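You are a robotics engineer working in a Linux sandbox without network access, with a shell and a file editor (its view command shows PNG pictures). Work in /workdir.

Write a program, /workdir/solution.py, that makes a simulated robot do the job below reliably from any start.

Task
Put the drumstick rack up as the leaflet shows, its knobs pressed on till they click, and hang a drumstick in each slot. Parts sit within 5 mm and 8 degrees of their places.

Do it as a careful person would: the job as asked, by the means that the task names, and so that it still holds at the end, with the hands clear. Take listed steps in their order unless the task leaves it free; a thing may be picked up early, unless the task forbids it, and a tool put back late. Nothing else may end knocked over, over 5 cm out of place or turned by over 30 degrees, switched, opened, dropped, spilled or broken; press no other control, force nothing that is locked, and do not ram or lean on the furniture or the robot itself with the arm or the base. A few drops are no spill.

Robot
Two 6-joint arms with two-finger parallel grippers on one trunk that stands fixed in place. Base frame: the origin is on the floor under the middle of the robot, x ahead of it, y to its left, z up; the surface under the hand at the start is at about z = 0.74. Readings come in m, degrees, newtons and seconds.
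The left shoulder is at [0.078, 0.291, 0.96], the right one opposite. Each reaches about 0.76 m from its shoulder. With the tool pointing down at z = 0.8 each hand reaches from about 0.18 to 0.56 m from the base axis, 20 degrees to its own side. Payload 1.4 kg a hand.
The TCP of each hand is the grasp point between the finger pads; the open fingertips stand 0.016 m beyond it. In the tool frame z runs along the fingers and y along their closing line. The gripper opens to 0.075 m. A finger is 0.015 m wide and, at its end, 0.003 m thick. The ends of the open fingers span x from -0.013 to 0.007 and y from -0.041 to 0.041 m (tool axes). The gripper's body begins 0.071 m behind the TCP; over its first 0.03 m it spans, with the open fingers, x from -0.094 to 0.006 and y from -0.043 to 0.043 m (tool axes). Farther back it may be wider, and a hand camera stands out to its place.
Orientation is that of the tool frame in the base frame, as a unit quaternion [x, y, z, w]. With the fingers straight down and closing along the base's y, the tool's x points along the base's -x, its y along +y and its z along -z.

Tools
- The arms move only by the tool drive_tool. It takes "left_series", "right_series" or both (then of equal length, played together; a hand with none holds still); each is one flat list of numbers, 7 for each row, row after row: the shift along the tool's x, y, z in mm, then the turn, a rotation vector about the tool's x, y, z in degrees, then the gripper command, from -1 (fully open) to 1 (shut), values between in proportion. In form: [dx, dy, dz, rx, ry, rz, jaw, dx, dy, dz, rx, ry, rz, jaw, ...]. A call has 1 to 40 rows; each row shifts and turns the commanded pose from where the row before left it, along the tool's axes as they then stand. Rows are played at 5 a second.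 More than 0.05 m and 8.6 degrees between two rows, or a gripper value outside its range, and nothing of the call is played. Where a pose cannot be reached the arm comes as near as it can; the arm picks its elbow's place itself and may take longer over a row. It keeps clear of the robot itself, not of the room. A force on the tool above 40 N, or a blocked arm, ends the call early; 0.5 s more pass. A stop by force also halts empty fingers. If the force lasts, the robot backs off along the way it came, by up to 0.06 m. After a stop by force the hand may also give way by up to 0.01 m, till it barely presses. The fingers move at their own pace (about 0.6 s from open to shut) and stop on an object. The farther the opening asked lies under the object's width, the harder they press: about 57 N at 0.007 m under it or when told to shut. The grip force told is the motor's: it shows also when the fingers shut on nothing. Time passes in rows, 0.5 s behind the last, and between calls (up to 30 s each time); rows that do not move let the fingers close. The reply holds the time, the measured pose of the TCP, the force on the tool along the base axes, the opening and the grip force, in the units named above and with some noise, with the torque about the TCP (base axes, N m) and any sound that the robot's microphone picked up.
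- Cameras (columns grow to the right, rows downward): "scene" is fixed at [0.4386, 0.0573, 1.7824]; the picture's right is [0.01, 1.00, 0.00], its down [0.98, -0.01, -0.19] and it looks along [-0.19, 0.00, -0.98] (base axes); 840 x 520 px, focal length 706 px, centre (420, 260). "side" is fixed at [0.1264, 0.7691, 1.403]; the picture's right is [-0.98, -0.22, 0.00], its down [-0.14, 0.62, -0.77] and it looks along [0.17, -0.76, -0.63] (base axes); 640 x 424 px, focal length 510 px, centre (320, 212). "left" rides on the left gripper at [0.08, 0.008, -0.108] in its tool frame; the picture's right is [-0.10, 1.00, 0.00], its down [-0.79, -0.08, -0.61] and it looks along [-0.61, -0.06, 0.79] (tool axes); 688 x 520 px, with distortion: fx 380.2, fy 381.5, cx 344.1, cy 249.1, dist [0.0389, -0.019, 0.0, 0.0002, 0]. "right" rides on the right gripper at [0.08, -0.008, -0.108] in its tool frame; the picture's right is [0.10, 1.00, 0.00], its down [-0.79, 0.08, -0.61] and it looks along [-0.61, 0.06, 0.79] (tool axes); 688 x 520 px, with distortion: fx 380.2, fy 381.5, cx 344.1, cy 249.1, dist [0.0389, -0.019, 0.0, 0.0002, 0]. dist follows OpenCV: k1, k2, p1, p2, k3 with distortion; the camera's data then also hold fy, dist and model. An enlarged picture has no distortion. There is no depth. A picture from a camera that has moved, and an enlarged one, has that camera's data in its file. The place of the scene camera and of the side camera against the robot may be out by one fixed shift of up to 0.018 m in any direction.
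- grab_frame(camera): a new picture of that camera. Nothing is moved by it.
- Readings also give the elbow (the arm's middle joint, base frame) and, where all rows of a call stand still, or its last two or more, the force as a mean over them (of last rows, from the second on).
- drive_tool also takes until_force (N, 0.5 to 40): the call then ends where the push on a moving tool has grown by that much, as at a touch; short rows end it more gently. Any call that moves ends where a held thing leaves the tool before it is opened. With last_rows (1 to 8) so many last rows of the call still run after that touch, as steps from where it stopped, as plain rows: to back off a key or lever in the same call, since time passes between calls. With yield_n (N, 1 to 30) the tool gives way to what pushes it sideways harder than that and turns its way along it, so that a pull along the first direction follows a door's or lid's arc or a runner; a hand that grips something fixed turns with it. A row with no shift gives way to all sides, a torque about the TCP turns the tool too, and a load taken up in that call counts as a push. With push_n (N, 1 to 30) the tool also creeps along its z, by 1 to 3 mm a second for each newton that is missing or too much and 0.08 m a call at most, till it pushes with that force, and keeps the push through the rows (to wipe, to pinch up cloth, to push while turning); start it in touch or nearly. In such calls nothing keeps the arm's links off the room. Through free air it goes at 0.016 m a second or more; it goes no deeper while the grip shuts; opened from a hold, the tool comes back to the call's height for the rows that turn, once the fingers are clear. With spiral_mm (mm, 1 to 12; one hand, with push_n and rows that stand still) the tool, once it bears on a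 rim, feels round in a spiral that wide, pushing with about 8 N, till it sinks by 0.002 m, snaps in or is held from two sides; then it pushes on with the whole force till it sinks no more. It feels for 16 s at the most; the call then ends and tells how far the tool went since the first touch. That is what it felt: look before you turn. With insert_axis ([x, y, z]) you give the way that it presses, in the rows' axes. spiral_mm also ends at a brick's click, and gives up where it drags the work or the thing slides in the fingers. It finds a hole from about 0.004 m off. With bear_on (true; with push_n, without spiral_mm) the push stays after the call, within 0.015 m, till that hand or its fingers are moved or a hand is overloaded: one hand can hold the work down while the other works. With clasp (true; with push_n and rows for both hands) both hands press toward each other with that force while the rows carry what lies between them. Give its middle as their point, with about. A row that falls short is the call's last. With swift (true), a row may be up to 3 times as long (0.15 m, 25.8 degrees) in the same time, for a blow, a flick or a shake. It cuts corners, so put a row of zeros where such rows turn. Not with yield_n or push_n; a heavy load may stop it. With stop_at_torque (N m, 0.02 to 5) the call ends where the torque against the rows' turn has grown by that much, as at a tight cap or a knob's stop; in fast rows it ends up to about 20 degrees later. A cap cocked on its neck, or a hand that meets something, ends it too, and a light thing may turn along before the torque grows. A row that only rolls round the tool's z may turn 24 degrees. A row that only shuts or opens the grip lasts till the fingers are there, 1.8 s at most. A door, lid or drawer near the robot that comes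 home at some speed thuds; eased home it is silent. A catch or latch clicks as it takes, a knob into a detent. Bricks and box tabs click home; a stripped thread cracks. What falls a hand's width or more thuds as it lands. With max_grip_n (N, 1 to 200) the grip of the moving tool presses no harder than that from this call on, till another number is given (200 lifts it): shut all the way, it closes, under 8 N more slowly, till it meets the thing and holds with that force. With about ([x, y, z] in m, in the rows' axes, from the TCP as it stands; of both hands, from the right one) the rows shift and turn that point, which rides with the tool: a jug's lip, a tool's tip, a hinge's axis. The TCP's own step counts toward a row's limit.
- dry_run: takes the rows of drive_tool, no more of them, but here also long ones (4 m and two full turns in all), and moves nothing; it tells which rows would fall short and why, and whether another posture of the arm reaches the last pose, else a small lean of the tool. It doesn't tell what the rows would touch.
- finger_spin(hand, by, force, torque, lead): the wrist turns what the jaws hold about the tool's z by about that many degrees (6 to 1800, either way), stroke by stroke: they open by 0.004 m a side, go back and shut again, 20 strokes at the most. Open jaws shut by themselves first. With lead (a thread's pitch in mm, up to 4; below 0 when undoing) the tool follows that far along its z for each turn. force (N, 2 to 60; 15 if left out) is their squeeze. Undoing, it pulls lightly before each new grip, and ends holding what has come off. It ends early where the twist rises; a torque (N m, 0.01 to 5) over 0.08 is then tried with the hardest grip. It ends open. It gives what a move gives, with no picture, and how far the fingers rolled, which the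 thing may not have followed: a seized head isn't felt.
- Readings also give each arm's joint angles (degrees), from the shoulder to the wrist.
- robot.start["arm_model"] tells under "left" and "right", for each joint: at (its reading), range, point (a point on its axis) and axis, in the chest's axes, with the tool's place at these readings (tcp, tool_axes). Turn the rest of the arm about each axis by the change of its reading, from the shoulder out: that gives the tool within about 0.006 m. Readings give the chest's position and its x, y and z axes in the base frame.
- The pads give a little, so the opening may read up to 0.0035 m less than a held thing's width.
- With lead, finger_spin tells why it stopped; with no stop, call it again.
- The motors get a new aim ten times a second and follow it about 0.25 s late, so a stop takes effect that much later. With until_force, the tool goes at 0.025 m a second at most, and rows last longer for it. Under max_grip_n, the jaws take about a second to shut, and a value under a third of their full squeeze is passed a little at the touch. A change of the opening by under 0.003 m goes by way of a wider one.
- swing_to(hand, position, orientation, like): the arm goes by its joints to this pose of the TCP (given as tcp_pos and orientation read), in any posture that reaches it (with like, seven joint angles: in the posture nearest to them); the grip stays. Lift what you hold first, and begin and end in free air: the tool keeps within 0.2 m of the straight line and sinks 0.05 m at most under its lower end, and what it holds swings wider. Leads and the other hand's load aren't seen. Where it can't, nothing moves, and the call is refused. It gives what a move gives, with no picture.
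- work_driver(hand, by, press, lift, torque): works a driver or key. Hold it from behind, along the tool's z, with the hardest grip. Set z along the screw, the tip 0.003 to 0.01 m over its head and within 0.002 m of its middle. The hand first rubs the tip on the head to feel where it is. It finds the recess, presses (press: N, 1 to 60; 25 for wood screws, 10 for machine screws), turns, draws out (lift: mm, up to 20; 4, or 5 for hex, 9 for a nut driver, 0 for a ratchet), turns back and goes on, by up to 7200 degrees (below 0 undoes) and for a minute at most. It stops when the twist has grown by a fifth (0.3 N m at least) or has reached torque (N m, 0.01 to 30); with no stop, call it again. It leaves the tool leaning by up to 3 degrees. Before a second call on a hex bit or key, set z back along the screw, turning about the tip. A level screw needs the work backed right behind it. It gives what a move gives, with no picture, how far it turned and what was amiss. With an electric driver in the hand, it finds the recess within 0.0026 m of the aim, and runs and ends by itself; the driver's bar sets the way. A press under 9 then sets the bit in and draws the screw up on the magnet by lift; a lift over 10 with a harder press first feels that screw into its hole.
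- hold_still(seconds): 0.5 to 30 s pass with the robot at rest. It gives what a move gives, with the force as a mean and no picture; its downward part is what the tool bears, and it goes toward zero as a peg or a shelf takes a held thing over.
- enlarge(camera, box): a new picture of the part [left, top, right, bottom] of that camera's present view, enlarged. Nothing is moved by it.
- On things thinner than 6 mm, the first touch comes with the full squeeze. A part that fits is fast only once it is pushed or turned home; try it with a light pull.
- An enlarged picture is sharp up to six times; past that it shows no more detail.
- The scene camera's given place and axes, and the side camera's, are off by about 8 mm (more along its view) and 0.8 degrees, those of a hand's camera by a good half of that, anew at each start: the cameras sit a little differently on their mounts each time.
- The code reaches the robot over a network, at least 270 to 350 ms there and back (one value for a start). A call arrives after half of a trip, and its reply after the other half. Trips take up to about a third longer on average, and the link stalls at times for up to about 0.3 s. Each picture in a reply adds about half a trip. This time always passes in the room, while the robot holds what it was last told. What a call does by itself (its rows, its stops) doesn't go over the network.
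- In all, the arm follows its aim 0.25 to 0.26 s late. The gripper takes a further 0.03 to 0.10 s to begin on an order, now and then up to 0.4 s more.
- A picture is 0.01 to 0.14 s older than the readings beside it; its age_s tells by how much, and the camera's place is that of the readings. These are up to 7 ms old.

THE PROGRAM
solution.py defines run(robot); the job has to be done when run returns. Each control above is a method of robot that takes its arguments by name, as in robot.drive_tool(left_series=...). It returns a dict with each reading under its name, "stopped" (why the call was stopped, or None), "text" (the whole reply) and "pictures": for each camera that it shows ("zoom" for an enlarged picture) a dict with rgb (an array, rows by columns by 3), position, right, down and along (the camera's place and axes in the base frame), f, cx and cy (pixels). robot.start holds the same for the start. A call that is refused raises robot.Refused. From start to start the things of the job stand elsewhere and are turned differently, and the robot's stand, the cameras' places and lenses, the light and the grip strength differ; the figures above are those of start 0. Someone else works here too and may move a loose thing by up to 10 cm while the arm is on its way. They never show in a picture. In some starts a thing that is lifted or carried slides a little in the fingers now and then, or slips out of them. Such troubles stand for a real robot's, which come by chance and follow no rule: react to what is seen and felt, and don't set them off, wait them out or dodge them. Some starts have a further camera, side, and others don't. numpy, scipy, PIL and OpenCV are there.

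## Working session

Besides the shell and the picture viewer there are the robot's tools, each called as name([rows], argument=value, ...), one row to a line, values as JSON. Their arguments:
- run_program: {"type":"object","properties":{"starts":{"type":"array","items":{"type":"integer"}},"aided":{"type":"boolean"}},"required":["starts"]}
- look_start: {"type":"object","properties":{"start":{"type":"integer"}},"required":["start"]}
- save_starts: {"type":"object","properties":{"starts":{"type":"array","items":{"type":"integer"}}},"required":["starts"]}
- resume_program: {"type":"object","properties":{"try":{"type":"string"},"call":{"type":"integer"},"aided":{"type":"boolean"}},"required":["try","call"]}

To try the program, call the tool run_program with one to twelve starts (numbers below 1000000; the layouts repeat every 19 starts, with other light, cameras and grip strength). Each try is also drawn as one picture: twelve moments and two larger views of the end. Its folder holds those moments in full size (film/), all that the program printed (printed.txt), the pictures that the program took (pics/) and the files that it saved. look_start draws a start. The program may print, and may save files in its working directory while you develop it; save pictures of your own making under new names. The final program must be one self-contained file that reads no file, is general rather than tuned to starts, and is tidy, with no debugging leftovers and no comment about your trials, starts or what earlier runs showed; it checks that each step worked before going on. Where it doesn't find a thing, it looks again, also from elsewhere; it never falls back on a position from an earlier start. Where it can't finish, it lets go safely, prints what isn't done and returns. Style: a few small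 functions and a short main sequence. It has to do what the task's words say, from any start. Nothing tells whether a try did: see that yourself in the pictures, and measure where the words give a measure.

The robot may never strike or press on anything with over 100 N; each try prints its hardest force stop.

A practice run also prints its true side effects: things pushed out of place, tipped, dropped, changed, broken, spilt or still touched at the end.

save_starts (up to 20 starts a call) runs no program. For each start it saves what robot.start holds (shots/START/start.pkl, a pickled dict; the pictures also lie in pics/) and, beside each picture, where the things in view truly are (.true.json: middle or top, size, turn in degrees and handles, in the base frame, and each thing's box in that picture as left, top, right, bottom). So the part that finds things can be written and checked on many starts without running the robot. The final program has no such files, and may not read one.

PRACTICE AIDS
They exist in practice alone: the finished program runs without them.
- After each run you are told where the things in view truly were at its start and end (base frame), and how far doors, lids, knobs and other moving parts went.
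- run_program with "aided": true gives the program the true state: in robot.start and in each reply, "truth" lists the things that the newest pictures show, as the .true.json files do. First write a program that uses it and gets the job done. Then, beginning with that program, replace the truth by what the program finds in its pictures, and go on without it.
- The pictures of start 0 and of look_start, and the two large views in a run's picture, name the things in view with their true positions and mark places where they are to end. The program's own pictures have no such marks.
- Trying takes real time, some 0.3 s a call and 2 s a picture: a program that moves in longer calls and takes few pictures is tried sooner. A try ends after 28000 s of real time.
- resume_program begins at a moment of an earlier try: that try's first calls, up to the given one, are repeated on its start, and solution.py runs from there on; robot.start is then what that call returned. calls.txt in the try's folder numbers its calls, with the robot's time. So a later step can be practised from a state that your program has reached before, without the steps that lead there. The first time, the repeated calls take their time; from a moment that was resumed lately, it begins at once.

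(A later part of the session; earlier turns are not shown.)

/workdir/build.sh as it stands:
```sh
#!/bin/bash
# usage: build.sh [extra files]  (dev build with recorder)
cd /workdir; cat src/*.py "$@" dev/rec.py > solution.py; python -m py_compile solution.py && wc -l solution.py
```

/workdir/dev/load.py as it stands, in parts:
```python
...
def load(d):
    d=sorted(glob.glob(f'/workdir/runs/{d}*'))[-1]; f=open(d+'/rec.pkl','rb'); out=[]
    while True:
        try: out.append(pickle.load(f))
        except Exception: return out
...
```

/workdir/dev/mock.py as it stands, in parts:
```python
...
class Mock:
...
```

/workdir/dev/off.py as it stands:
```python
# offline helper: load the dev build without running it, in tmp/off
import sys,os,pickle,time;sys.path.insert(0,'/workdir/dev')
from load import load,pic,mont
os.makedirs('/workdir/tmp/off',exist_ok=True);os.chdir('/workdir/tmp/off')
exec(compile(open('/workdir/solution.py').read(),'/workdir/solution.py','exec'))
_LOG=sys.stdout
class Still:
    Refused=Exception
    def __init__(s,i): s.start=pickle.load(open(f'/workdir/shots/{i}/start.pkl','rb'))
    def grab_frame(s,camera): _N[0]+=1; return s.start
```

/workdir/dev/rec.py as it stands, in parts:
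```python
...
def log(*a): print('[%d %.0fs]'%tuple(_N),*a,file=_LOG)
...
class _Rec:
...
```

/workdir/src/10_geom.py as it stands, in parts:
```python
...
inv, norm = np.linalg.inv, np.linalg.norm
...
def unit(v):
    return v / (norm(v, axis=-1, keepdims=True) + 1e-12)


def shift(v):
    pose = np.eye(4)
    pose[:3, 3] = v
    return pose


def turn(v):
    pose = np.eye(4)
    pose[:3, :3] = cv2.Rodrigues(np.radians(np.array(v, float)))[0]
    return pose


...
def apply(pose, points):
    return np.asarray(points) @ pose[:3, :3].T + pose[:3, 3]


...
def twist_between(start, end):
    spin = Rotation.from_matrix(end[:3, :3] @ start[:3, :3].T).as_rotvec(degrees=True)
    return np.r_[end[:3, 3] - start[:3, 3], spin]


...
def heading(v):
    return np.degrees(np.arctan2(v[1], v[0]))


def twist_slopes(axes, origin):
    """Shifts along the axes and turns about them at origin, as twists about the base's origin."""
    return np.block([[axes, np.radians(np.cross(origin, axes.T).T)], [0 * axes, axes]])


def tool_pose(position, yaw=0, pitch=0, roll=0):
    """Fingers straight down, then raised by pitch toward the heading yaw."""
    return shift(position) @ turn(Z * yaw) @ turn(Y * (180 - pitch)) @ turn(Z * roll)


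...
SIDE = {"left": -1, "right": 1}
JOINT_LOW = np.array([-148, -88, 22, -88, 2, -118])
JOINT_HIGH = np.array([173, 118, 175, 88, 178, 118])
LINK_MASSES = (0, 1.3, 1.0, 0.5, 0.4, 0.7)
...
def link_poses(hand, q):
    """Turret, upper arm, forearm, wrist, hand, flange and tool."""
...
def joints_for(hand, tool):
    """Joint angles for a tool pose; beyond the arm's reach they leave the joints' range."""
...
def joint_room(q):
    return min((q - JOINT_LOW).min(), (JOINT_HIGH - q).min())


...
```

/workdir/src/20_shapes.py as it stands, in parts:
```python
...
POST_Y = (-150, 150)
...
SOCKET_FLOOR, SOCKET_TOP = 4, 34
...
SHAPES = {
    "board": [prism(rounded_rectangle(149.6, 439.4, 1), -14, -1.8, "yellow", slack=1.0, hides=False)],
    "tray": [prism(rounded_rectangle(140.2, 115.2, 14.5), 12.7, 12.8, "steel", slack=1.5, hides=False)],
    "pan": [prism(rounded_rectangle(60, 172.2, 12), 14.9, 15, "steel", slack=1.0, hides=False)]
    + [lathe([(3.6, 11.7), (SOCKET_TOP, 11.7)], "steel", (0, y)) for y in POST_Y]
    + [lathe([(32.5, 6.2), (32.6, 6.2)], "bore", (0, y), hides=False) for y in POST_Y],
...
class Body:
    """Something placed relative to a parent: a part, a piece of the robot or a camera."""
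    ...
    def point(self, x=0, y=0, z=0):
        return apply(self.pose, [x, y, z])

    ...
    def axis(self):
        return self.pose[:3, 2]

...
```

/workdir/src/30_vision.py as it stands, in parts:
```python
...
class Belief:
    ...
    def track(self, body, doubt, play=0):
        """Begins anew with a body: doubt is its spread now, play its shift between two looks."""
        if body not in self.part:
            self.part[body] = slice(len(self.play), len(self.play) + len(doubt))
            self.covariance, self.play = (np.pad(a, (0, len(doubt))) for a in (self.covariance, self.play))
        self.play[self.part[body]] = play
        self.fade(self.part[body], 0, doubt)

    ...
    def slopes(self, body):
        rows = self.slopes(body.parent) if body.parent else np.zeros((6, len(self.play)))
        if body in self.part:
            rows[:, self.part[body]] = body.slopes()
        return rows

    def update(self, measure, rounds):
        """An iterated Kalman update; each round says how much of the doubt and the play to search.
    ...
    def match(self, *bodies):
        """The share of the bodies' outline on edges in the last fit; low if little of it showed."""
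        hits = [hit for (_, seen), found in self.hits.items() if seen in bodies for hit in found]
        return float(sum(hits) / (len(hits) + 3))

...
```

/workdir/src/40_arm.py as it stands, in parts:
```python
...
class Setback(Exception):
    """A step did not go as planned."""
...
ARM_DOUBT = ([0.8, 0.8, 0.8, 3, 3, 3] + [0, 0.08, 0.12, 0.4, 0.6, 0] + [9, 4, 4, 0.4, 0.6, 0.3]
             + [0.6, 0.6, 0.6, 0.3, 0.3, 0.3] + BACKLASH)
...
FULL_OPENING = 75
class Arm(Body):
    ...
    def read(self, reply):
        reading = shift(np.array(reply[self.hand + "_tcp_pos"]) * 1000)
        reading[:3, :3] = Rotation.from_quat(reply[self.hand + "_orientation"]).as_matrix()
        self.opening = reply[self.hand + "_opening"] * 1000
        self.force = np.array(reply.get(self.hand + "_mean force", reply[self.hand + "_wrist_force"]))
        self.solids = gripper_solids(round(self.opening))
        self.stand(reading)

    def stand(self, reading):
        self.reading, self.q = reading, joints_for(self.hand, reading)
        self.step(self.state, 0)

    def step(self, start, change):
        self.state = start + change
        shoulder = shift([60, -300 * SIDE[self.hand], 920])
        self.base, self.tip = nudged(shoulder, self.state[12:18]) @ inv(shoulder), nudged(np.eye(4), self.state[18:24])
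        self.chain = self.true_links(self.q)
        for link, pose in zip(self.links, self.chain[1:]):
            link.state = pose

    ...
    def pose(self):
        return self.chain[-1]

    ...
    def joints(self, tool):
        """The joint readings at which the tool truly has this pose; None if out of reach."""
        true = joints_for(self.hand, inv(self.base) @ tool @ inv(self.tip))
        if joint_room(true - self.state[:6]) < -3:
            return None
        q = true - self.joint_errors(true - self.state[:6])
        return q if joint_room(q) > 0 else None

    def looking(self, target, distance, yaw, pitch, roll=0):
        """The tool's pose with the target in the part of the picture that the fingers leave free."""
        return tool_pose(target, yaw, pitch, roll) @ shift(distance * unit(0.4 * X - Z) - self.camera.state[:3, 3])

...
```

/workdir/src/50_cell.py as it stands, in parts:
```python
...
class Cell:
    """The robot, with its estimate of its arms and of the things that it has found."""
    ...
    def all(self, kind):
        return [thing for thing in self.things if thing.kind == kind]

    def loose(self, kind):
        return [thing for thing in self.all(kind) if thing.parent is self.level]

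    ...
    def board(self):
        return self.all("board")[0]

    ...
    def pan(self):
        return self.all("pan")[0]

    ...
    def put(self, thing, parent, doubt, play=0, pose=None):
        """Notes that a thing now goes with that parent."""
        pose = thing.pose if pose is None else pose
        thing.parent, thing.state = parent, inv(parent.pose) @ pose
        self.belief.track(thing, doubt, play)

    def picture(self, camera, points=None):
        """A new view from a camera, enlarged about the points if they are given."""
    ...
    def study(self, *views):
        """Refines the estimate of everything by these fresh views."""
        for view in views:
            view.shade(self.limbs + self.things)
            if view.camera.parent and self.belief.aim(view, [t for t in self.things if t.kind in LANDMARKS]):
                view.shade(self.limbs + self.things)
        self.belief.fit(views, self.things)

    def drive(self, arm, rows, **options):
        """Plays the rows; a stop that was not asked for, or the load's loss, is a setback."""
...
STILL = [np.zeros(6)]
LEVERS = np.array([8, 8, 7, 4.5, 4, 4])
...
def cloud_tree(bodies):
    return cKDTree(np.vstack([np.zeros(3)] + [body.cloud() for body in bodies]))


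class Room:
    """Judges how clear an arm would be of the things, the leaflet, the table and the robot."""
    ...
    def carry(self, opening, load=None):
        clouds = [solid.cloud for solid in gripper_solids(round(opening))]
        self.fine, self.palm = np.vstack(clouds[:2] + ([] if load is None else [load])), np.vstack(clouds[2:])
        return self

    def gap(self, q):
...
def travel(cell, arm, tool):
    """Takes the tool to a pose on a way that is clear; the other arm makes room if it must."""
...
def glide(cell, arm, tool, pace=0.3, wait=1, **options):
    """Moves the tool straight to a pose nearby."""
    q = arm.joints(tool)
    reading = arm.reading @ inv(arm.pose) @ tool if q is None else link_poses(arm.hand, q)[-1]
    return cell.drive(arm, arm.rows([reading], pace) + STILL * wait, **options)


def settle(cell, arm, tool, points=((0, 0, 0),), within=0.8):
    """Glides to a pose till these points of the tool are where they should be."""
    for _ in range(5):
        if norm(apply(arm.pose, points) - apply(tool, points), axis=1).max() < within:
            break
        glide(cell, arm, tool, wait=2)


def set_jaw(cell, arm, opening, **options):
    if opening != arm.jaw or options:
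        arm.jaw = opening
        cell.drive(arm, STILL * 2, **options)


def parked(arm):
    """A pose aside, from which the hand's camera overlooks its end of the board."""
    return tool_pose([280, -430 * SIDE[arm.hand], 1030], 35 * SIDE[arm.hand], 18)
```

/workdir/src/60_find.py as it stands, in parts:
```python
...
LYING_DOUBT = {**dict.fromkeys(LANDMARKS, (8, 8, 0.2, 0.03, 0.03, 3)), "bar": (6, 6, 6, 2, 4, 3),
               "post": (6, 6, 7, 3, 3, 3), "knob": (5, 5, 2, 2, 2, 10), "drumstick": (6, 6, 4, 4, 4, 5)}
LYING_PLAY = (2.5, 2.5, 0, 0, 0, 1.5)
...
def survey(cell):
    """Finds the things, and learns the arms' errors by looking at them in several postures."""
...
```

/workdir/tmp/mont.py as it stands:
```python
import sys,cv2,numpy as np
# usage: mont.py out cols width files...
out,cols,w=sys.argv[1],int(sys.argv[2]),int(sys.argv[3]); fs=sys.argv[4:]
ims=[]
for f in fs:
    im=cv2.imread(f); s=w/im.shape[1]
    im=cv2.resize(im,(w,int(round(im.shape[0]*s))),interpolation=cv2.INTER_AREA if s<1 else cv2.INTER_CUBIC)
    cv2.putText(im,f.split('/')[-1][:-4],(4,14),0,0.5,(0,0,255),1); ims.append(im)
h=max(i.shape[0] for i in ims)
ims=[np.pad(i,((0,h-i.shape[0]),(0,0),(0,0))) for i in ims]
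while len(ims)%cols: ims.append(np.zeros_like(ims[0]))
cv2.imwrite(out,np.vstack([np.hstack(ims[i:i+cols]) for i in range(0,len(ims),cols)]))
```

```bash
cd /workdir; cat > src/70_handle.py <<'E'
# ---------------------------------------------------------------- picking up

# For each kind: the places to grip, the width there, the hand's headings relative to the thing's,
# and how far along the finger pads the place may lie.
GRIPS = {
    "post": ([(0, 0, 90)], 12, (0, 180), (5, 12.5)),
    "bar": ([(0, 26.5, 4.5), (0, -26.5, 4.5)], 48, (90, -90), (8, 14)),
    "knob": ([(0, 0, 11)], 22, range(0, 360, 15), (9,)),
    "drumstick": ([(0, 0, 0)], 24, (0, 180), (8,)),
}
LIFT = shift(Z * 45)


def grasp_pose(thing, place, yaw, pitch, depth):
    ahead = thing.axis if abs(thing.axis[2]) < 0.7 else thing.pose[:3, 0]
    return tool_pose(thing.point(*place), heading(ahead) + yaw, pitch) @ shift(-Z * depth)


def ease(room, tools, least=-np.inf):
    """How comfortably the tool can take all these poses; below zero it cannot."""
    postures = [room.arm.joints(tool) for tool in tools]
    if any(q is None for q in postures):
        return -np.inf
    reach = min(*map(joint_room, postures), 14) - 2
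    return reach if reach < least else min(reach, *(4 * (room.gap(q) - 2) for q in postures))


def best_way(room, ways, hold):
    """The easiest of some ways of the held thing, with its ease."""
    best = 0, None
    for way in ways:
        best = max(best, (ease(room, [pose @ hold for pose in way], best[0]), way), key=lambda entry: entry[0])
    return best


def choose_grasp(cell, thing, ways):
    """The arm and the grasp with which a thing can best be both picked up and taken on a way."""
    places, width, yaws, depths = GRIPS[thing.kind]
    best = 0, None, None
    for arm in cell.arms:
        room = Room(cell, arm, [thing], alone=True)
        for depth, pitch, place, yaw in itertools.product(depths, sorted(range(-35, 50, 7), key=abs), places, yaws):
            tool, liking = grasp_pose(thing, place, yaw, pitch, depth), (1 - abs(pitch) / 200) * depths[0] / depth
            picking = ease(room.carry(width + 24), [tool, LIFT @ tool], best[0] / liking)
            if picking * liking > best[0]:
                placing, _ = best_way(room.carry(width + 10), ways, inv(thing.pose) @ tool)
                if min(picking, placing) * liking > best[0]:
                    best = min(picking, placing) * liking, arm, (place, yaw, pitch, depth)
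    log("grasp", thing.kind, best[0], best[1] and best[1].hand, best[2])
    return best[1:]


def confirm(cell, thing, *views):
    cell.study(*views)
    if cell.belief.match(thing) < 0.35:
        raise Setback(f"the {thing.kind} is not where it should be")


def pick(cell, arm, thing, grasp):
    """Grips a thing and lifts it, looking at it on the way in and in the fingers."""
    width = GRIPS[thing.kind][1]
    arm.jaw = width + 24
    travel(cell, arm, LIFT @ grasp_pose(thing, *grasp))
    confirm(cell, thing, cell.picture(arm.camera))
    glide(cell, arm, shift(Z * 22) @ grasp_pose(thing, *grasp))
    confirm(cell, thing, cell.picture(arm.camera))
    settle(cell, arm, grasp_pose(thing, *grasp), within=1)
    log("at grasp", twist_between(arm.pose, grasp_pose(thing, *grasp)), arm.force)
    set_jaw(cell, arm, 0)
    log("opening", arm.opening, arm.force)
    if not -5 < arm.opening - width < 2:
        raise Setback(f"the fingers missed the {thing.kind}")
    arm.load = thing
    cell.put(arm.grip, arm, (1.5, 0.6, 1.5, 1.5, 5, 1.5), (2, 0.2, 2, 0.5, 4, 0.5), arm.pose @ shift(Z * grasp[3]))
    cell.put(thing, arm.grip, np.zeros(6), pose=arm.pose @ inv(grasp_pose(thing, *grasp)) @ thing.pose)
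    glide(cell, arm, LIFT @ arm.pose, pace=0.2)
    confirm(cell, thing, cell.picture(arm.camera))
    log("grip", twist_between(shift(Z * grasp[3]), arm.grip.state), arm.force)


# ---------------------------------------------------------------- watching

def around(point, radius):
    return point + radius * np.vstack([np.eye(3), -np.eye(3)])


def watch(cell, arm, target, ignore=(), across=None):
    """Takes a hand's camera to where it sees the target, if it can at right angles to across."""
    room, other = Room(cell, arm), cell.other(arm)
    screens = cloud_tree([other, *other.links, *(thing for thing in cell.things if thing not in ignore)])
    options = []
    for distance, yaw, pitch in itertools.product((210, 270, 340, 420), range(-135, 136, 15), (15, 30, 42, 54)):
        tool = arm.looking(target, distance, yaw, pitch)
        if (q := arm.joints(tool)) is not None and joint_room(q) > 3:
            squareness = 0 if across is None else abs(np.sin(np.radians(yaw - heading(across))))
            options.append((400 * squareness + 2 * pitch - distance - norm((q - arm.q) * LEVERS) / 8, q, tool))
    for _, q, tool in sorted(options, key=lambda option: -option[0]):
        eye = apply(tool, arm.camera.state[:3, 3])
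        sight = np.linspace(eye, target + 12 * unit(eye - target), 50)
        if (screens.query(sight)[0] > np.linspace(25, 10, 50)).all() and room.carry(FULL_OPENING).gap(q) > 22:
            arm.jaw = FULL_OPENING
            log("watch", arm.hand, "from", eye - target)
            return travel(cell, arm, tool)
    raise Setback("no place to look from")


E
cat > tmp/main2.py <<'E'
def sig(cell, a, b, p):
    S = inv(twist_slopes(np.eye(3), p)) @ (cell.belief.slopes(a) - cell.belief.slopes(b))
    return np.sqrt(np.diag(S @ cell.belief.covariance @ S.T))
def do_post(cell, y):
    post = max(cell.loose("post"), key=lambda p: p.point()[1])
    def ways(): return [[cell.pan.pose @ shift([0, y, z]) @ turn(Z * a) for z in (SOCKET_TOP + 25, SOCKET_FLOOR)] for a in range(0, 360, 10)]
    arm, grasp = choose_grasp(cell, post, ways())
    pick(cell, arm, post, grasp)
    e, way = best_way(Room(cell, arm, alone=True).carry(22), ways(), inv(post.pose) @ arm.pose)
    log('way', e, arm.joints(way[1] @ inv(post.pose) @ arm.pose))
    travel(cell, arm, way[0] @ inv(post.pose) @ arm.pose)
    seat = inv(cell.pan.pose) @ way[1]
    def show(tag): log(tag, twist_between(cell.pan.pose @ seat, post.pose), 'sig', sig(cell, post, cell.pan, post.point())[:3], 'F', arm.force)
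    def tool(h): return shift(Z * h) @ cell.pan.pose @ seat @ inv(post.pose) @ arm.pose
    def tip(): return apply(inv(arm.pose), [post.point()])
    eye = cell.other(arm); top = cell.pan.point(0, y, SOCKET_TOP)
    glide(cell, arm, tool(45), wait=3)
    show('predicted')
    cell.study(cell.picture(arm.camera)); show('own')
    watch(cell, eye, top + 8 * Z, [post, cell.pan])
    cell.study(cell.picture(eye.camera)); show('wide 1')
    cell.study(cell.picture(eye.camera, around(top + 5 * Z, 35))); show('zoom 1')
    cell.study(cell.picture(cell.scene, around(top, 60))); show('scene')
    watch(cell, eye, top + 8 * Z, [post, cell.pan], top - eye.camera.point())
    cell.study(cell.picture(eye.camera)); show('wide 2')
    cell.study(cell.picture(eye.camera, around(top + 5 * Z, 35))); show('zoom 2')
    for k in range(4):
        glide(cell, arm, tool(35), wait=2); show('settle')
    cell.study(cell.picture(eye.camera, around(top, 35))); show('zoom 3')
    for h in (32, 27, 20, 10, 3, -1, -4):
        r = glide(cell, arm, tool(h), pace=.1, until_force=10); show('down %d' % h)
        if r['stopped']: break
    cell.study(cell.picture(eye.camera)); show('wide 3')
    glide(cell, arm, shift(Z * 2) @ arm.pose); show('relaxed')
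    arm.load = None; cell.put(post, cell.pan, (.5, .5, 3, 1.5, 1.5, 0), (.2, .2, 1, 1, 1, 0))
    set_jaw(cell, arm, 40)
    glide(cell, arm, arm.pose @ shift(-Z * 45))
    cell.study(cell.picture(eye.camera), cell.picture(arm.camera)); show('released')
def run(robot):
    cell = Cell(robot)
    survey(cell)
    log([(t.kind[:4], *apply(inv(cell.board.pose), t.point()).round(1).tolist()) for t in cell.things])
    for y in POST_Y[::-1]: do_post(cell, y)
    save(cell)
E
cat >> dev/rec.py <<'E'
def save(cell):
    """dev: store the cell so that resume_program can go on from this call"""
    cell.drive(cell.left,STILL)
    bodies=[];ids={}
    def enc(v):
        if isinstance(v,(Body,Belief,View)):
            if id(v) not in ids:
                ids[id(v)]=len(bodies);bodies.append(None);i=ids[id(v)]
                bodies[i]=(type(v).__name__,{k:enc(x) for k,x in v.__dict__.items() if k not in('solids','hits','rgb','depths','backdrop')})
            return ('@',ids[id(v)])
        if isinstance(v,list): return ('L',[enc(x) for x in v])
        if isinstance(v,dict): return ('D',[(enc(k),enc(x)) for k,x in v.items()])
        return ('V',v)
    top={k:enc(v) for k,v in cell.__dict__.items() if k!='robot'}
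    _pickle.dump((top,bodies),open('cell_%d.pkl'%round(_N[1]*10),'wb'));log('SAVED call',_N[0])
def restore(robot):
    import glob
    f=sorted(glob.glob('/workdir/runs/*/cell_%d.pkl'%round(robot.start['time_s']*10)))
    if not f: return None
    top,bodies=_pickle.load(open(f[-1],'rb'));objs=[object.__new__(globals()[n]) for n,_ in bodies]
    def dec(e):
        t,v=e
        return objs[v] if t=='@' else [dec(x) for x in v] if t=='L' else {dec(k):dec(x) for k,x in v} if t=='D' else v
    for o,(n,d) in zip(objs,bodies):
        o.__dict__.update({k:dec(v) for k,v in d.items()})
        if isinstance(o,Body): o.solids=SHAPES.get(o.kind,[])
    cell=object.__new__(Cell);cell.__dict__.update({k:dec(v) for k,v in top.items()});cell.robot=robot
    for a in cell.arms: a.read(robot.start)
    log('restored',f[-1]);return cell
E
./build.sh tmp/main2.py; time python dev/mock.py 16 8 0; sed -n '28,75p' tmp/off/log16.txt | cut -c1-170; grep -h "grasp\|way\|MOCK\|watch" tmp/off/log{8,0}.txt
```

```text
1201 solution.py
EXC TypeError: 'NoneType' object is not subscriptable
16 calls 29 sim s 71 [('bar', -145, 0, 8), ('post', -80, -230, 61), ('post', -80, -295, 16), ('knob', -31, -399, 0), ('knob', -155, -313, 0), ('drum', -144, 275, 17), ('drum', -92, 345, 17), ('drum', -46, 275, 17), ('drum', -11, 345, 17), ('drum', 46, 275, 17)]
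EXC TypeError: 'NoneType' object is not subscriptable
8 calls 25 sim s 61 [('bar', -145, 0, 8), ('post', -80, -230, 61), ('post', -80, -295, 16), ('knob', -160, -387, 0), ('knob', -88, -41, 0), ('drum', -144, 275, 17), ('drum', -92, 345, 17), ('drum', -46, 275, 17), ('drum', -11, 345, 17), ('drum', 46, 275, 17)]
EXC TypeError: 'NoneType' object is not subscriptable
0 calls 27 sim s 66 [('bar', -145, 0, 8), ('post', -80, -230, 61), ('post', -80, -295, 16), ('knob', -87, -130, 0), ('knob', -166, -298, 0), ('drum', -144, 275, 17), ('drum', -92, 345, 17), ('drum', -46, 275, 17), ('drum', -11, 345, 17), ('drum', 46, 275, 17)]
[21 55s] grasp post 4.175866381118508 right ((0, 0, 90), 0, -7, 5)
[23 61s]   study ['right'] boar:0.92 pan:0.86 post:0.93 post:0.90 L[-0.0, 0.0, 0.2] R[0.1, 0.7, 0.4] 0.2s
[25 63s]   study ['right'] boar:0.86 pan:0.85 post:0.92 post:0.91 L[0.0, -0.0, 0.1] R[0.1, 0.1, 0.0] 0.1s
[26 66s] at grasp [ 0.2   0.11  0.04  0.02 -0.05  0.  ] [0 0 0]
[27 66s] MOCK near miss right 0.6
[27 67s] opening 11.002883851234486 [0 0 0]
[29 70s]   study ['right'] boar:0.92 pan:0.86 post:0.88 post:0.90 L[-0.0, -0.0, 0.0] R[-0.1, 0.0, 0.0] 0.1s
[29 70s] grip [-0.07 -0.04 -0.43  0.03  0.43 -0.08] [0 0 0]
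[29 70s] Traceback (most recent call last):
  File "/workdir/solution.py", line 1170, in run
    try: _run(r)
         ~~~~^^^
  File "/workdir/solution.py", line 1117, in run
    for y in POST_Y[::-1]: do_post(cell, y)
                           ~~~~~~~^^^^^^^^^
  File "/workdir/solution.py", line 1084, in do_post
    log('way', e, arm.joints(way[1] @ inv(post.pose) @ arm.pose))
                             ~~~^^^
TypeError: 'NoneType' object is not subscriptable

[29 70s] real 24 s {'drive_tool': [15, 0.3], 'grab_frame': [14, 1.6]} cpu 20
[17 45s] grasp post 4.235029675676825 right ((0, 0, 90), 0, -7, 5)
[22 56s] at grasp [ 0.   -0.01  0.01 -0.   -0.    0.  ] [0 0 0]
[23 56s] MOCK near miss right 0.7
    log('way', e, arm.joints(way[1] @ inv(post.pose) @ arm.pose))
[19 49s] grasp post 4.023298004726251 right ((0, 0, 90), 0, -7, 5)
[24 61s] at grasp [ 0.17  0.05  0.02  0.01 -0.04  0.  ] [0 0 0]
[25 61s] MOCK near miss right 0.9
    log('way', e, arm.joints(way[1] @ inv(post.pose) @ arm.pose))
real	1m8.452s
user	0m55.796s
sys	0m0.520s
```

```bash
cd /workdir; cat > dev/ideal.py <<'E'
# a Cell that knows the mock's truth, for planning experiments
__name__='x'
exec(open('/workdir/dev/mock.py').read())
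def ideal(i):
    m=Mock(i);c=Cell(m)
    for t in m.things:
        b=Body(t.kind,t.pose);c.things.append(b);c.put(b,c.level,np.array(LYING_DOUBT[t.kind])/20,LYING_PLAY if t.kind!='board' else 0)
    c.belief.track(c.level,np.zeros(6));c.scene.state=m.scene.state;c.belief.track(c.scene,[1,1,1,.1,.1,.1])
    for a in c.arms:
        t=m.arms[a.hand];a.step(t.state,0);c.belief.track(a,np.array(ARM_DOUBT)/20);t.stand(link_poses(a.hand,a.joints(parked(a)))[-1]);a.stand(t.reading)
    c.robot=_Rec(m)
    return m,c
E
cat > tmp/t.py <<'E'
exec(open('/workdir/dev/ideal.py').read())
for i in (0,8,16):
    m,c=ideal(i);arm=c.right
    for post,y in zip(c.all('post'),(150,-150)):
        ways=[[c.pan.pose @ shift([0, y, z]) @ turn(Z * a) for z in (SOCKET_TOP + 25, SOCKET_FLOOR)] for a in range(0, 360, 10)]
        room=Room(c,arm,[post],True);out=[]
        for p in (0,-7,-14,-21,-28,-35):
            t=grasp_pose(post,(0,0,90),0,p,5);e,w=best_way(room.carry(22),ways,inv(post.pose)@t)
            out.append((p,round(ease(room.carry(36),[t,LIFT@t])),round(e),round(joint_room(arm.joints(LIFT@t)))) if arm.joints(LIFT@t) is not None else (p,'J',joints_for('right',t).round()))
        print(i,y,out)
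E
python tmp/t.py
```

```text
0 150 [(0, 12, 0, 41), (-7, 12, 4, 30), (-14, -46, 12, 20), (-21, -127, 12, 9), (-28, 'J', array([10., 82., 29., 97., 85.,  9.])), (-35, 'J', array([ 10.,  91.,  14., 109.,  84.,   8.]))]
0 -150 [(0, 12, 0, 42), (-7, 12, 4, 32), (-14, -34, 12, 21), (-21, -115, 12, 10), (-28, 'J', array([ 3., 77., 38., 92., 89.,  3.])), (-35, 'J', array([  3.,  92.,  14., 110.,  88.,   2.]))]
8 150 [(0, 12, 0, 36), (-7, 12, 5, 26), (-14, -52, 12, 17), (-21, -135, 12, 7), (-28, 'J', array([18., 67., 60., 80., 82., 16.])), (-35, 'J', array([17., 76., 45., 92., 80., 14.]))]
8 -150 [(0, 12, 0, 38), (-7, 12, 5, 28), (-14, -46, 12, 19), (-21, -128, 12, 9), (-28, 'J', array([10., 63., 68., 77., 85.,  9.])), (-35, 'J', array([ 9., 71., 55., 88., 85.,  8.]))]
16 150 [(0, 12, 0, 33), (-7, 12, 4, 22), (-14, -46, 12, 10), (-21, 'J', array([22., 83., 23., 94., 82., 21.])), (-28, 'J', array([ 21.,  89.,  14., 103.,  80.,  19.])), (-35, 'J', array([ 21.,  91.,  14., 108.,  78.,  17.]))]
16 -150 [(0, 12, 0, 37), (-7, 12, 4, 27), (-14, -45, 12, 16), (-21, -127, 12, 4), (-28, 'J', array([ 14.,  89.,  14., 104.,  83.,  13.])), (-35, 'J', array([ 14.,  91.,  14., 109.,  82.,  11.]))]
```

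```bash
cd /workdir; sed -i 's/"post": (\[(0, 0, 90)\], 12, (0, 180), (5, 12.5))/"post": ([(0, 0, 99)], 12, (0, 180), (8.5, 12.5))/; s/range(-35, 50, 7)/range(-35, 51, 5)/' src/70_handle.py; ./build.sh tmp/main2.py; time python dev/mock.py 16 8; sed -n '28,75p' tmp/off/log16.txt | grep -v study| cut -c1-170; grep -h "grasp\|way\|MOCK\|watch" tmp/off/log8.txt; tail -n1 tmp/off/log8.txt
```

```text
1201 solution.py
16 calls 95 sim s 194 [('bar', -145, 0, 8), ('post', 0, 150, 2), ('post', 0, -150, 2), ('knob', -31, -399, 0), ('knob', -155, -313, 0), ('drum', -144, 275, 17), ('drum', -92, 345, 17), ('drum', -46, 275, 17), ('drum', -11, 345, 17), ('drum', 46, 275, 17)]
8 calls 91 sim s 185 [('bar', -145, 0, 8), ('post', 0, 150, 4), ('post', 0, -150, 2), ('knob', -160, -387, 0), ('knob', -88, -41, 0), ('drum', -144, 275, 17), ('drum', -92, 345, 17), ('drum', -46, 275, 17), ('drum', -11, 345, 17), ('drum', 46, 275, 17)]
[21 55s] grasp post 11.7 right ((0, 0, 99), 0, -5, 8.5)
[26 66s] at grasp [ 0.21  0.11  0.05  0.02 -0.04  0.  ] [0 0 0]
[27 67s] opening 11.000337123640918 [0 0 0]
[29 70s] grip [-0.08 -0.04 -0.29  0.02  0.34 -0.06] [0 0 0]
[29 70s] way 12 [ 64.5   59.81  82.88 -53.15 113.88   2.23]
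[32 86s] predicted [-0.02 -0.09 44.87 -0.01  0.01 -0.01] sig [2.72 2.52 2.44] F [0 0 0]
[33 86s] own [-0.15 -0.21 44.89 -0.05  0.05 -0.  ] sig [2.39 2.17 2.4 ] F [0 0 0]
[33 86s] watch left from [-52.69 196.65  51.51]
[35 91s] wide 1 [ 0.54  0.65 45.33  0.32 -0.31 -0.01] sig [0.48 1.38 0.78] F [0 0 0]
[36 91s] zoom 1 [ 0.56  0.82 45.41  0.37 -0.33  0.  ] sig [0.4  1.28 0.44] F [0 0 0]
[37 91s] scene [ 0.65  0.44 45.33  0.29 -0.41 -0.02] sig [0.27 0.44 0.35] F [0 0 0]
[37 91s] watch left from [-185.09  185.09   66.23]
[39 98s] wide 2 [ 0.67  0.45 45.32  0.25 -0.37 -0.06] sig [0.32 0.38 0.31] F [0 0 0]
[40 98s] zoom 2 [ 0.68  0.47 45.33  0.24 -0.36 -0.09] sig [0.33 0.33 0.24] F [0 0 0]
[41 102s] settle [-0.03 -0.1  34.86 -0.02  0.01 -0.01] sig [0.38 0.38 0.36] F [0 0 0]
[42 104s] settle [-0.03 -0.1  34.86 -0.01  0.01 -0.01] sig [0.38 0.38 0.36] F [0 0 0]
[43 105s] settle [-0.03 -0.1  34.86 -0.01  0.01 -0.01] sig [0.38 0.38 0.36] F [0 0 0]
[44 106s] settle [-0.03 -0.1  34.86 -0.01  0.01 -0.01] sig [0.38 0.38 0.36] F [0 0 0]
[45 106s] zoom 3 [-0.02 -0.09 34.89 -0.01  0.01  0.03] sig [0.38 0.37 0.28] F [0 0 0]
[46 109s] down 32 [-0.03 -0.1  31.86 -0.02  0.01 -0.01] sig [0.4  0.39 0.33] F [0 0 0]
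[47 110s] down 27 [-0.03 -0.1  26.85 -0.01  0.01 -0.01] sig [0.43 0.43 0.39] F [0 0 0]
[48 112s] down 20 [-0.03 -0.11 19.85 -0.02  0.01 -0.01] sig [0.47 0.47 0.47] F [0 0 0]
[49 113s] down 10 [-0.04 -0.11  9.84 -0.02  0.01 -0.01] sig [0.52 0.53 0.56] F [0 0 0]
[50 115s] down 3 [-0.03 -0.12  2.84 -0.02  0.01 -0.01] sig [0.55 0.57 0.62] F [0 0 0]
[51 116s] down -1 [-0.04 -0.12 -1.16 -0.02  0.01 -0.01] sig [0.57 0.59 0.65] F [0 0 0]
[52 117s] down -4 [-0.04 -0.12 -4.16 -0.02  0.01 -0.01] sig [0.58 0.61 0.67] F [0 0 0]
[53 117s] wide 3 [ 0.03 -0.07 -4.11 -0.02  0.02  0.05] sig [0.53 0.55 0.38] F [0 0 0]
[54 119s] relaxed [-0.01 -0.2  -2.27 -0.04  0.03  0.04] sig [0.54 0.56 0.4 ] F [0 0 0]
[55 119s] MOCK released post [  0.05 149.71   1.73] [-0.  0.  1.]
[58 122s] released [-0.   -0.2  -3.02 -0.    0.08  0.04] sig [0.37 0.36 0.55] F [0 0 0]
[58 122s] grasp post 10.272900453752642 right ((0, 0, 99), 0, -5, 8.5)
[63 138s] at grasp [ 0.22  0.08  0.06  0.02 -0.05 -0.  ] [0 0 0]
[64 139s] opening 11.009562926755905 [0 0 0]
[17 45s] grasp post 11.7 right ((0, 0, 99), 0, -5, 8.5)
[22 57s] at grasp [ 0.   -0.    0.01 -0.   -0.    0.  ] [0 0 0]
[25 60s] way 12 [ 61.25  51.55 109.66 -62.62  98.4    3.51]
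[29 78s] watch left from [-52.69 196.65  51.51]
[33 83s] watch left from [-101.79  176.31   51.51]
[51 110s] MOCK released post [  0.12 150.15   4.18] [0. 0. 1.]
[52 111s] MOCK near miss right 1.1
[54 113s] grasp post 10.713706171365654 right ((0, 0, 99), 0, -5, 8.5)
[59 128s] at grasp [-0.01  0.    0.01 -0.    0.   -0.  ] [0 0 0]
[62 131s] way 10.62256322316251 [  9.01  34.96 147.48 -74.16  14.63 -10.49]
[65 142s] watch left from [ -0.   203.58  51.51]
[69 149s] watch left from [-234.01   62.7   119.2 ]
[87 178s] MOCK released post [   0.3  -150.      2.05] [-0. -0.  1.]
[91 185s] real 28 s {'drive_tool': [56, 0.1], 'grab_frame': [27, 2.6], 'enlarge': [8, 0.7]} cpu 70
real	1m4.617s
user	1m9.437s
sys	0m0.577s
```

```bash
cd /workdir; sed -i 's/-88, 2, -118/-88, 15, -118/; s/88, 178, 118/88, 165, 118/' src/10_geom.py; ./build.sh tmp/main2.py
```

```text
1201 solution.py
```

run_program(starts=[0,16], aided=true)

```text
start 0: the program ran to its end; ended at 141 s after 66 calls; force stops 0; side effects: none; picture: runs/008_start0/film.png
truly, at the start (base frame, m): rack post middle [0.42, -0.211, 0.77], turned -90.0 degrees; rack post middle [0.42, -0.276, 0.77], turned -90.0 degrees; slotted bar middle [0.275, 0.02, 0.766], turned -90.0 degrees; chicken drumstick middle [0.273, 0.349, 0.775], turned 3.0 degrees; chicken drumstick middle [0.324, 0.311, 0.775], turned 176.0 degrees; chicken drumstick middle [0.372, 0.349, 0.775], turned 2.0 degrees; chicken drumstick middle [0.415, 0.311, 0.775], turned -175.0 degrees; chicken drumstick middle [0.468, 0.349, 0.775], turned -2.0 degrees; post knob middle [0.333, -0.11, 0.764], turned 165.0 degrees; post knob middle [0.254, -0.278, 0.764], turned -41.0 degrees; long yellow board middle [0.37, 0.04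, 0.755], turned -90.0 degrees; drip pan middle [0.42, 0.02, 0.771], turned -90.0 degrees; steel chicken tray middle [0.37, 0.33, 0.761], turned -90.0 degrees; drumstick rack leaflet middle [0.624, 0.029, 0.873], turned -91.0 degrees
truly, at the end (base frame, m): rack post middle [0.42, 0.17, 0.838], turned -40.0 degrees; rack post middle [0.423, -0.275, 0.77], turned -90.0 degrees; slotted bar middle [0.259, 0.011, 0.766], turned -84.0 degrees; chicken drumstick middle [0.273, 0.349, 0.775], turned 3.0 degrees; chicken drumstick middle [0.324, 0.311, 0.775], turned 176.0 degrees; chicken drumstick middle [0.372, 0.349, 0.775], turned 2.0 degrees; chicken drumstick middle [0.415, 0.311, 0.775], turned -175.0 degrees; chicken drumstick middle [0.468, 0.349, 0.775], turned -2.0 degrees; post knob middle [0.333, -0.11, 0.764], turned 165.0 degrees; post knob middle [0.254, -0.278, 0.764], turned -41.0 degrees; steel chicken tray middle [0.37, 0.33, 0.761], turned -90.0 degrees; long yellow board middle [0.37, 0.04, 0.755], turned -90.0 degrees; drip pan middle [0.42, 0.02, 0.771], turned -90.0 degrees; drumstick rack leaflet middle [0.624, 0.029, 0.873], turned -91.0 degrees
EXC <run_path>.Setback: the post slipped out of the fingers

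start 16: the program ran to its end; ended at 11 s after 5 calls; force stops 0; side effects: none; picture: runs/008_start16/film.png
truly, at the start (base frame, m): rack post middle [0.42, -0.11, 0.77], turned -90.0 degrees; rack post middle [0.42, -0.175, 0.77], turned -90.0 degrees; slotted bar middle [0.275, 0.12, 0.766], turned -90.0 degrees; chicken drumstick middle [0.273, 0.449, 0.775], turned 3.0 degrees; chicken drumstick middle [0.324, 0.411, 0.775], turned 176.0 degrees; chicken drumstick middle [0.372, 0.449, 0.775], turned 2.0 degrees; chicken drumstick middle [0.414, 0.411, 0.775], turned -175.0 degrees; chicken drumstick middle [0.468, 0.449, 0.775], turned -2.0 degrees; post knob middle [0.389, -0.279, 0.764], turned -48.0 degrees; post knob middle [0.265, -0.193, 0.764], turned -80.0 degrees; long yellow board middle [0.37, 0.14, 0.755], turned -90.0 degrees; drip pan middle [0.42, 0.12, 0.771], turned -90.0 degrees; steel chicken tray middle [0.37, 0.43, 0.761], turned -90.0 degrees; drumstick rack leaflet middle [0.62, 0.14, 0.873], turned -90.0 degrees
truly, at the end (base frame, m): rack post middle [0.42, -0.11, 0.77], turned -90.0 degrees; rack post middle [0.42, -0.175, 0.77], turned -90.0 degrees; slotted bar middle [0.275, 0.12, 0.766], turned -90.0 degrees; chicken drumstick middle [0.273, 0.449, 0.775], turned 3.0 degrees; chicken drumstick middle [0.324, 0.411, 0.775], turned 176.0 degrees; chicken drumstick middle [0.372, 0.449, 0.775], turned 2.0 degrees; chicken drumstick middle [0.414, 0.411, 0.775], turned -175.0 degrees; chicken drumstick middle [0.468, 0.449, 0.775], turned -2.0 degrees; post knob middle [0.389, -0.279, 0.764], turned -48.0 degrees; post knob middle [0.265, -0.193, 0.764], turned -80.0 degrees; steel chicken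 tray middle [0.37, 0.43, 0.761], turned -90.0 degrees; long yellow board middle [0.37, 0.14, 0.755], turned -90.0 degrees; drip pan middle [0.42, 0.12, 0.771], turned -90.0 degrees
EXC IndexError: list index out of range
```

```bash
cd /workdir; cut -c1-190 runs/008_start16/log.txt | sed -n '1,7p;12,85p'
```

```text
[3 7s] board [(0.36, 311, 160, 754), (0.14, 326, -119, 754), (0.14, 331, 278, 754), (0.0, 626, 276, 754)]
[3 7s] pan [(0.64, 409, 141, 754), (0.52, 404, 25, 754), (0.48, 271, 138, 754), (0.41, 407, 368, 754)]
[3 7s] tray [(0.61, 339, 433, 754), (0.54, 321, -389, 754), (0.54, 333, -156, 754), (0.5, 323, -256, 754)]
[3 7s] bar [(0.9, 257, 129, 747), (0.71, 258, 182, 752), (0.67, 257, 76, 752), (0.54, 259, 234, 755)]
[3 7s]   study ['scene'] pan:0.83 tray:0.81 bar:0.96 L[0.0, 0.0, 0.0] R[0.0, 0.0, 0.0] 0.1s
[4 7s]   study ['left'] pan:0.80 tray:0.87 bar:0.90 L[-23.4, 4.0, 0.4] R[0.0, 0.0, 0.0] 0.5s
[5 7s]   study ['right'] pan:0.61 tray:0.55 bar:0.81 L[0.7, -0.3, 3.7] R[-9.6, 2.0, 3.2] 0.7s
[5 7s] Traceback (most recent call last):
  File "solution.py", line 1170, in run
    try: _run(r)
         ~~~~^^^
  File "solution.py", line 1115, in run
    survey(cell)
    ~~~~~~^^^^^^
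  File "solution.py", line 964, in survey
    search(cell, views + overview(cell, 0), COUNTS)
                         ~~~~~~~~^^^^^^^^^
  File "solution.py", line 940, in overview
    tool = arm.looking(cell.board.point(20, -s * aside), distance, s * yaw, pitch, s * roll)
                       ^^^^^^^^^^
  File "solution.py", line 683, in board
    return self.all("board")[0]
           ~~~~~~~~~~~~~~~~~^^^
IndexError: list index out of range

[5 7s] real 22 s {'drive_tool': [2, 5.4], 'grab_frame': [3, 7.0]} cpu 8
```

```bash
cd /workdir; cut -c1-190 runs/008_start16/log.txt | sed -n '8,11p'; cut -c1-180 runs/008_start0/log.txt | sed -n '14,100p'; python tmp/mont.py tmp/a.png 3 520 runs/008_start16/v00[345].jpg runs/008_start0/v0{23,29,35,36,37,40}.jpg
```

```text
[5 7s] board [(0.37, 357, 283, 763), (0.33, 361, 149, 763), (0.17, 351, -125, 763)]
[5 7s] pan [(0.8, 408, 136, 763), (0.62, 408, 135, 763), (0.43, 408, 307, 763), (0.36, 413, 372, 763), (0.35, 542, 179, 763)]
[5 7s] tray [(0.63, 345, 420, 763), (0.58, 613, 198, 763), (0.55, 343, 433, 763), (0.48, 422, 437, 763), (0.47, 492, 39, 763)]
[5 7s] bar [(0.78, 267, 126, 761), (0.7, 265, 129, 763), (0.56, 264, 181, 764), (0.52, 266, 75, 766), (0.52, 263, 233, 762)]
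[9 25s] board [(0.98, 376, 35, 753), (0.88, 376, 35, 753), (0.66, 373, -232, 753), (0.0, 32, 66, 753), (0.0, 32, -54, 753)]
[9 25s] pan [(0.92, 426, 15, 753), (0.85, 426, 8, 753), (0.47, 300, 385, 753), (0.37, 444, 267, 753), (0.31, 297, 269, 753)]
[9 25s] tray [(1.08, 379, 326, 753), (0.98, 379, 326, 753), (0.74, 272, 327, 753), (0.51, 386, 96, 753), (0.27, 367, -281, 753)]
[9 25s] bar [(0.93, 281, 17, 761), (0.85, 281, 17, 761), (0.67, 281, 70, 761), (0.67, 280, -37, 761), (0.56, 279, -90, 761)]
[9 25s] post [(0.65, 344, -215, 767), (0.62, 343, -280, 766), (0.57, 504, -217, 769), (0.56, 247, 433, 762), (0.51, 503, -282, 766), (0.39, 478, 411, 765), (0.39, 467, 253, 767), (
[9 25s] knob [(0.71, 256, -281, 750), (0.68, 256, -282, 767), (0.66, 337, -115, 770), (0.63, 337, -114, 752), (0.54, 346, -113, 762), (0.52, 266, -285, 762), (0.24, 340, 366, 753),
[9 25s] drumstick [(0.85, 337, 361, 772), (0.8, 420, 359, 771), (0.77, 383, 291, 771), (0.76, 285, 292, 769), (0.69, 474, 290, 771), (0.35, 327, 200, 772), (0.33, 433, 200, 773), (
[11 36s]   study ['right'] boar:0.79 pan:0.97 tray:0.92 bar:0.86 post:0.73 knob:0.84 drum:0.65 drum:0.70 drum:0.50 drum:0.62 drum:0.74 L[-1.1, 0.4, 1.5] R[3.2, 0.5, 1.8] 0.4s
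[13 40s]   study ['left'] boar:0.58 pan:0.92 tray:0.98 drum:0.96 drum:0.94 drum:0.71 drum:0.85 drum:0.73 L[-2.0, -2.5, -1.3] R[0.1, -0.8, -0.8] 0.4s
[15 45s]   study ['right'] boar:0.96 pan:0.94 post:0.92 post:0.94 knob:0.64 knob:0.76 L[0.1, 0.2, 0.0] R[-0.1, 1.1, 0.2] 0.3s
[17 50s]   study ['left'] boar:0.67 pan:0.91 tray:0.96 bar:0.92 drum:0.78 drum:0.73 drum:0.39 drum:0.38 drum:0.42 L[-1.0, 1.2, -0.7] R[0.1, -0.1, -0.5] 0.3s
[19 54s]   study ['right'] boar:0.96 pan:0.95 bar:0.73 post:0.60 post:0.55 knob:0.69 L[0.0, -0.2, -0.1] R[0.2, -0.9, -0.3] 0.3s
[19 54s] [('boar', 0.0, 0.0, -0.0), ('pan', 49.7, -19.3, -0.0), ('tray', -1.8, 290.5, -0.0), ('bar', -95.7, -19.9, 8.0), ('post', -28.1, -250.4, 15.6), ('post', -28.5, -314.8, 16.5
[19 54s] grasp post 11.7 right ((0, 0, 99), 0, -5, 8.5)
[21 60s]   study ['right'] boar:0.93 pan:0.94 post:0.95 post:0.91 L[0.1, 0.1, 0.3] R[1.3, -0.2, 1.3] 0.2s
[23 62s]   study ['right'] boar:0.87 pan:0.96 post:0.91 post:0.92 L[0.0, 0.0, -0.1] R[-0.3, -0.5, -0.5] 0.2s
[24 64s] at grasp [ 0.34  0.   -0.32 -0.04  0.08  0.16] [-0.48 -0.25  1.53]
[25 66s] opening 11.0 [-1.69 -0.59  1.27]
[27 68s]   study ['right'] boar:0.92 pan:0.95 post:0.89 post:0.92 L[-0.0, -0.0, -0.0] R[0.1, -0.0, -0.6] 0.2s
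[27 68s] grip [ 0.13  0.04  0.07  0.    0.15 -0.09] [ 0.5 -0.3 -2.8]
[27 68s] way 12 [ 58.35  46.86 114.83 -69.41 107.88   7.72]
[30 86s] predicted [-0.44 -1.26 43.01 -0.35  0.17 -0.15] sig [2.9  2.67 2.47] F [-1.69 -3.36  0.62]
[31 86s]   study ['right'] post:0.89 L[0.0, 0.0, 0.0] R[0.0, 0.0, 0.0] 0.4s
[31 86s] own [-0.69 -1.3  41.94 -0.32  0.27  0.12] sig [2.56 2.36 2.43] F [-1.69 -3.36  0.62]
[31 86s] watch left from [-52.69 196.65  51.51]
[33 90s]   study ['left'] boar:0.83 pan:0.84 tray:0.93 bar:0.57 post:0.89 post:0.71 knob:0.62 drum:0.87 drum:0.90 L[-1.1, 0.5, 0.1] R[-1.9, 0.7, -1.4] 0.5s
[33 90s] wide 1 [-3.15 -1.18 40.62 -0.55  0.56  0.01] sig [0.52 1.4  0.65] F [-0.8 -1.6  0.1]
[34 90s]   study ['left'] boar:0.94 pan:0.64 post:0.80 post:0.60 knob:0.70 drum:0.90 L[0.1, -0.3, 0.2] R[0.0, -0.2, -0.0] 0.7s
[34 90s] zoom 1 [-2.94 -1.52 40.42 -0.66  0.62 -0.  ] sig [0.4  1.29 0.43] F [-0.8 -1.6  0.1]
[35 90s]   study ['scene'] pan:0.95 tray:0.98 post:0.90 drum:0.54 drum:0.91 drum:0.63 L[-0.3, -0.0, -0.1] R[-0.4, 0.3, 0.2] 0.4s
[35 90s] scene [-3.   -0.81 40.56 -0.38  0.51  0.01] sig [0.32 0.51 0.33] F [-0.8 -1.6  0.1]
[35 90s] watch left from [ 48.77 182.01  92.71]
[37 97s]   study ['left'] boar:0.55 pan:0.88 tray:0.95 bar:0.78 post:0.85 post:0.77 knob:0.58 knob:0.29 drum:0.64 drum:0.83 L[1.0, 0.2, -0.1] R[-0.1, 0.1, 0.0] 0.3s
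[37 97s] wide 2 [-2.8  -0.54 40.67 -0.46  0.25  0.04] sig [0.31 0.49 0.33] F [-0.8 -0.5 -0.3]
[38 97s]   study ['left'] boar:0.40 pan:0.85 tray:0.67 bar:0.84 post:0.76 knob:0.62 L[0.0, -0.0, -0.1] R[-0.0, -0.0, -0.1] 0.4s
[38 97s] zoom 2 [-2.82  0.46 40.6  -0.45  0.22  0.04] sig [0.24 0.59 0.3 ] F [-0.8 -0.5 -0.3]
[39 100s] settle [ 0.92  0.61 36.78  0.27 -0.12 -0.26] sig [0.34 0.65 0.44] F [-1.41 -1.11  0.76]
[40 101s] settle [ 0.91  0.43 35.58  0.38 -0.16 -0.17] sig [0.36 0.66 0.47] F [-0.61  0.01  0.89]
[41 102s] settle [ 0.66 -1.26 34.05 -0.3   0.11  0.1 ] sig [0.39 0.68 0.51] F [ 0.2   1.05 -3.99]
[42 104s] settle [-0.16 -0.02 34.14 -0.12  0.09  0.12] sig [0.4  0.69 0.52] F [ 0.48  1.04 -2.4 ]
[43 104s]   study ['left'] pan:0.83 tray:0.81 bar:0.80 post:0.73 L[-0.0, -0.0, -0.0] R[0.2, -0.1, -0.1] 0.5s
[43 104s] zoom 3 [ 0.19  0.05 34.03 -0.1   0.    0.06] sig [0.25 0.67 0.42] F [ 0.48  1.04 -2.4 ]
[44 106s] down 32 [-0.54  0.12 33.32 -0.18 -0.03  0.14] sig [0.26 0.68 0.42] F [-0.8  1.3 -1.1]
[45 107s] down 27 [ 0.01  1.9  27.72  0.46 -0.15  0.02] sig [0.35 0.72 0.53] F [-2.6 -3.5  2.1]
[46 108s] down 20 [ 2.24  2.27 26.73  1.01 -0.73 -0.04] sig [0.41 0.76 0.61] F [-0.1 -1.8  3.5]
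[47 110s] down 10 [ 1.08  1.85 12.5   0.52 -0.3   0.02] sig [0.48 0.82 0.69] F [ 0.1 -1.2  1.1]
[48 112s] down 3 [-0.01  1.1   1.93  0.07 -0.04  0.01] sig [0.53 0.86 0.75] F [-0.9 -2.   1.2]
[49 113s] down -1 [-0.11  0.4  -0.46  0.19 -0.08  0.11] sig [0.55 0.88 0.78] F [1.8 2.4 0.5]
[50 114s] down -4 [ 0.9   0.95 -0.73  0.49 -0.23 -0.02] sig [0.56 0.89 0.8 ] F [-0.4 -0.6  0.2]
[51 114s]   study ['left'] boar:0.54 pan:0.89 tray:0.95 bar:0.79 post:0.84 post:0.74 knob:0.62 knob:0.67 drum:0.62 drum:0.86 L[0.0, -0.2, 0.0] R[-0.6, 0.6, 0.4] 0.3s
[51 114s] wide 3 [ 0.34  1.78 -0.37  0.6  -0.28  0.08] sig [0.38 0.72 0.55] F [-0.4 -0.6  0.2]
[52 116s] relaxed [-0.26  1.92  0.01  0.51 -0.23  0.19] sig [0.38 0.73 0.56] F [ 1.1  2.3 -0.9]
[56 120s]   study ['left', 'right'] boar:0.50 pan:0.84 tray:0.95 bar:0.21 post:0.88 post:0.75 knob:0.75 knob:0.57 drum:0.62 drum:0.78 drum:0.47 drum:0.20 L[-0.1, 0.0, -0.3] R[1.5, 
[56 120s] released [-0.16  1.95  0.07  0.2   0.11  0.19] sig [0.34 0.44 0.57] F [ 2.8  1.3 -3. ]
[56 120s] grasp post 2.4957166687889503 right ((0, 0, 99), 0, -5, 8.5)
[58 129s]   study ['right'] boar:0.96 pan:0.95 post:0.87 L[0.0, 0.0, 0.0] R[0.9, -0.1, -0.5] 0.2s
[60 131s]   study ['right'] boar:0.94 pan:0.93 post:0.84 L[0.0, 0.0, -0.0] R[0.0, -0.4, -0.1] 0.2s
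[64 137s] at grasp [ 0.79 -0.43  0.4   0.01 -0.01 -0.07] [ 4.24 -0.19 -1.66]
[65 139s] opening 11.0 [ 4.46 -0.19 -0.37]
[66 141s] Traceback (most recent call last):
  File "solution.py", line 1170, in run
    try: _run(r)
         ~~~~^^^
  File "solution.py", line 1117, in run
    for y in POST_Y[::-1]: do_post(cell, y)
                           ~~~~~~~^^^^^^^^^
  File "solution.py", line 1082, in do_post
    pick(cell, arm, post, grasp)
    ~~~~^^^^^^^^^^^^^^^^^^^^^^^^
  File "solution.py", line 1044, in pick
    glide(cell, arm, LIFT @ arm.pose, pace=0.2)
    ~~~~~^^^^^^^^^^^^^^^^^^^^^^^^^^^^^^^^^^^^^^
  File "solution.py", line 848, in glide
    return cell.drive(arm, arm.rows([reading], pace) + STILL * wait, **options)
           ~~~~~~~~~~^^^^^^^^^^^^^^^^^^^^^^^^^^^^^^^^^^^^^^^^^^^^^^^^^^^^^^^^^^
  File "solution.py", line 739, in drive
    raise Setback(f"the {arm.load.kind} slipped out of the fingers")
<run_path>.Setback: the post slipped out of the fingers

[66 141s] real 208 s {'drive_tool': [41, 139.6], 'grab_frame': [21, 33.9], 'enlarge': [4, 6.3]} cpu 23[ WARN:0@0.087] global loadsave.cpp:275 findDecoder imread_('runs/008_start0/v029.jpg'): can't open/read file: check file path/integrity
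Traceback (most recent call last):
  File "/workdir/tmp/mont.py", line 6, in <module>
    im=cv2.imread(f); s=w/im.shape[1]
                          ^^^^^^^^
AttributeError: 'NoneType' object has no attribute 'shape'
```

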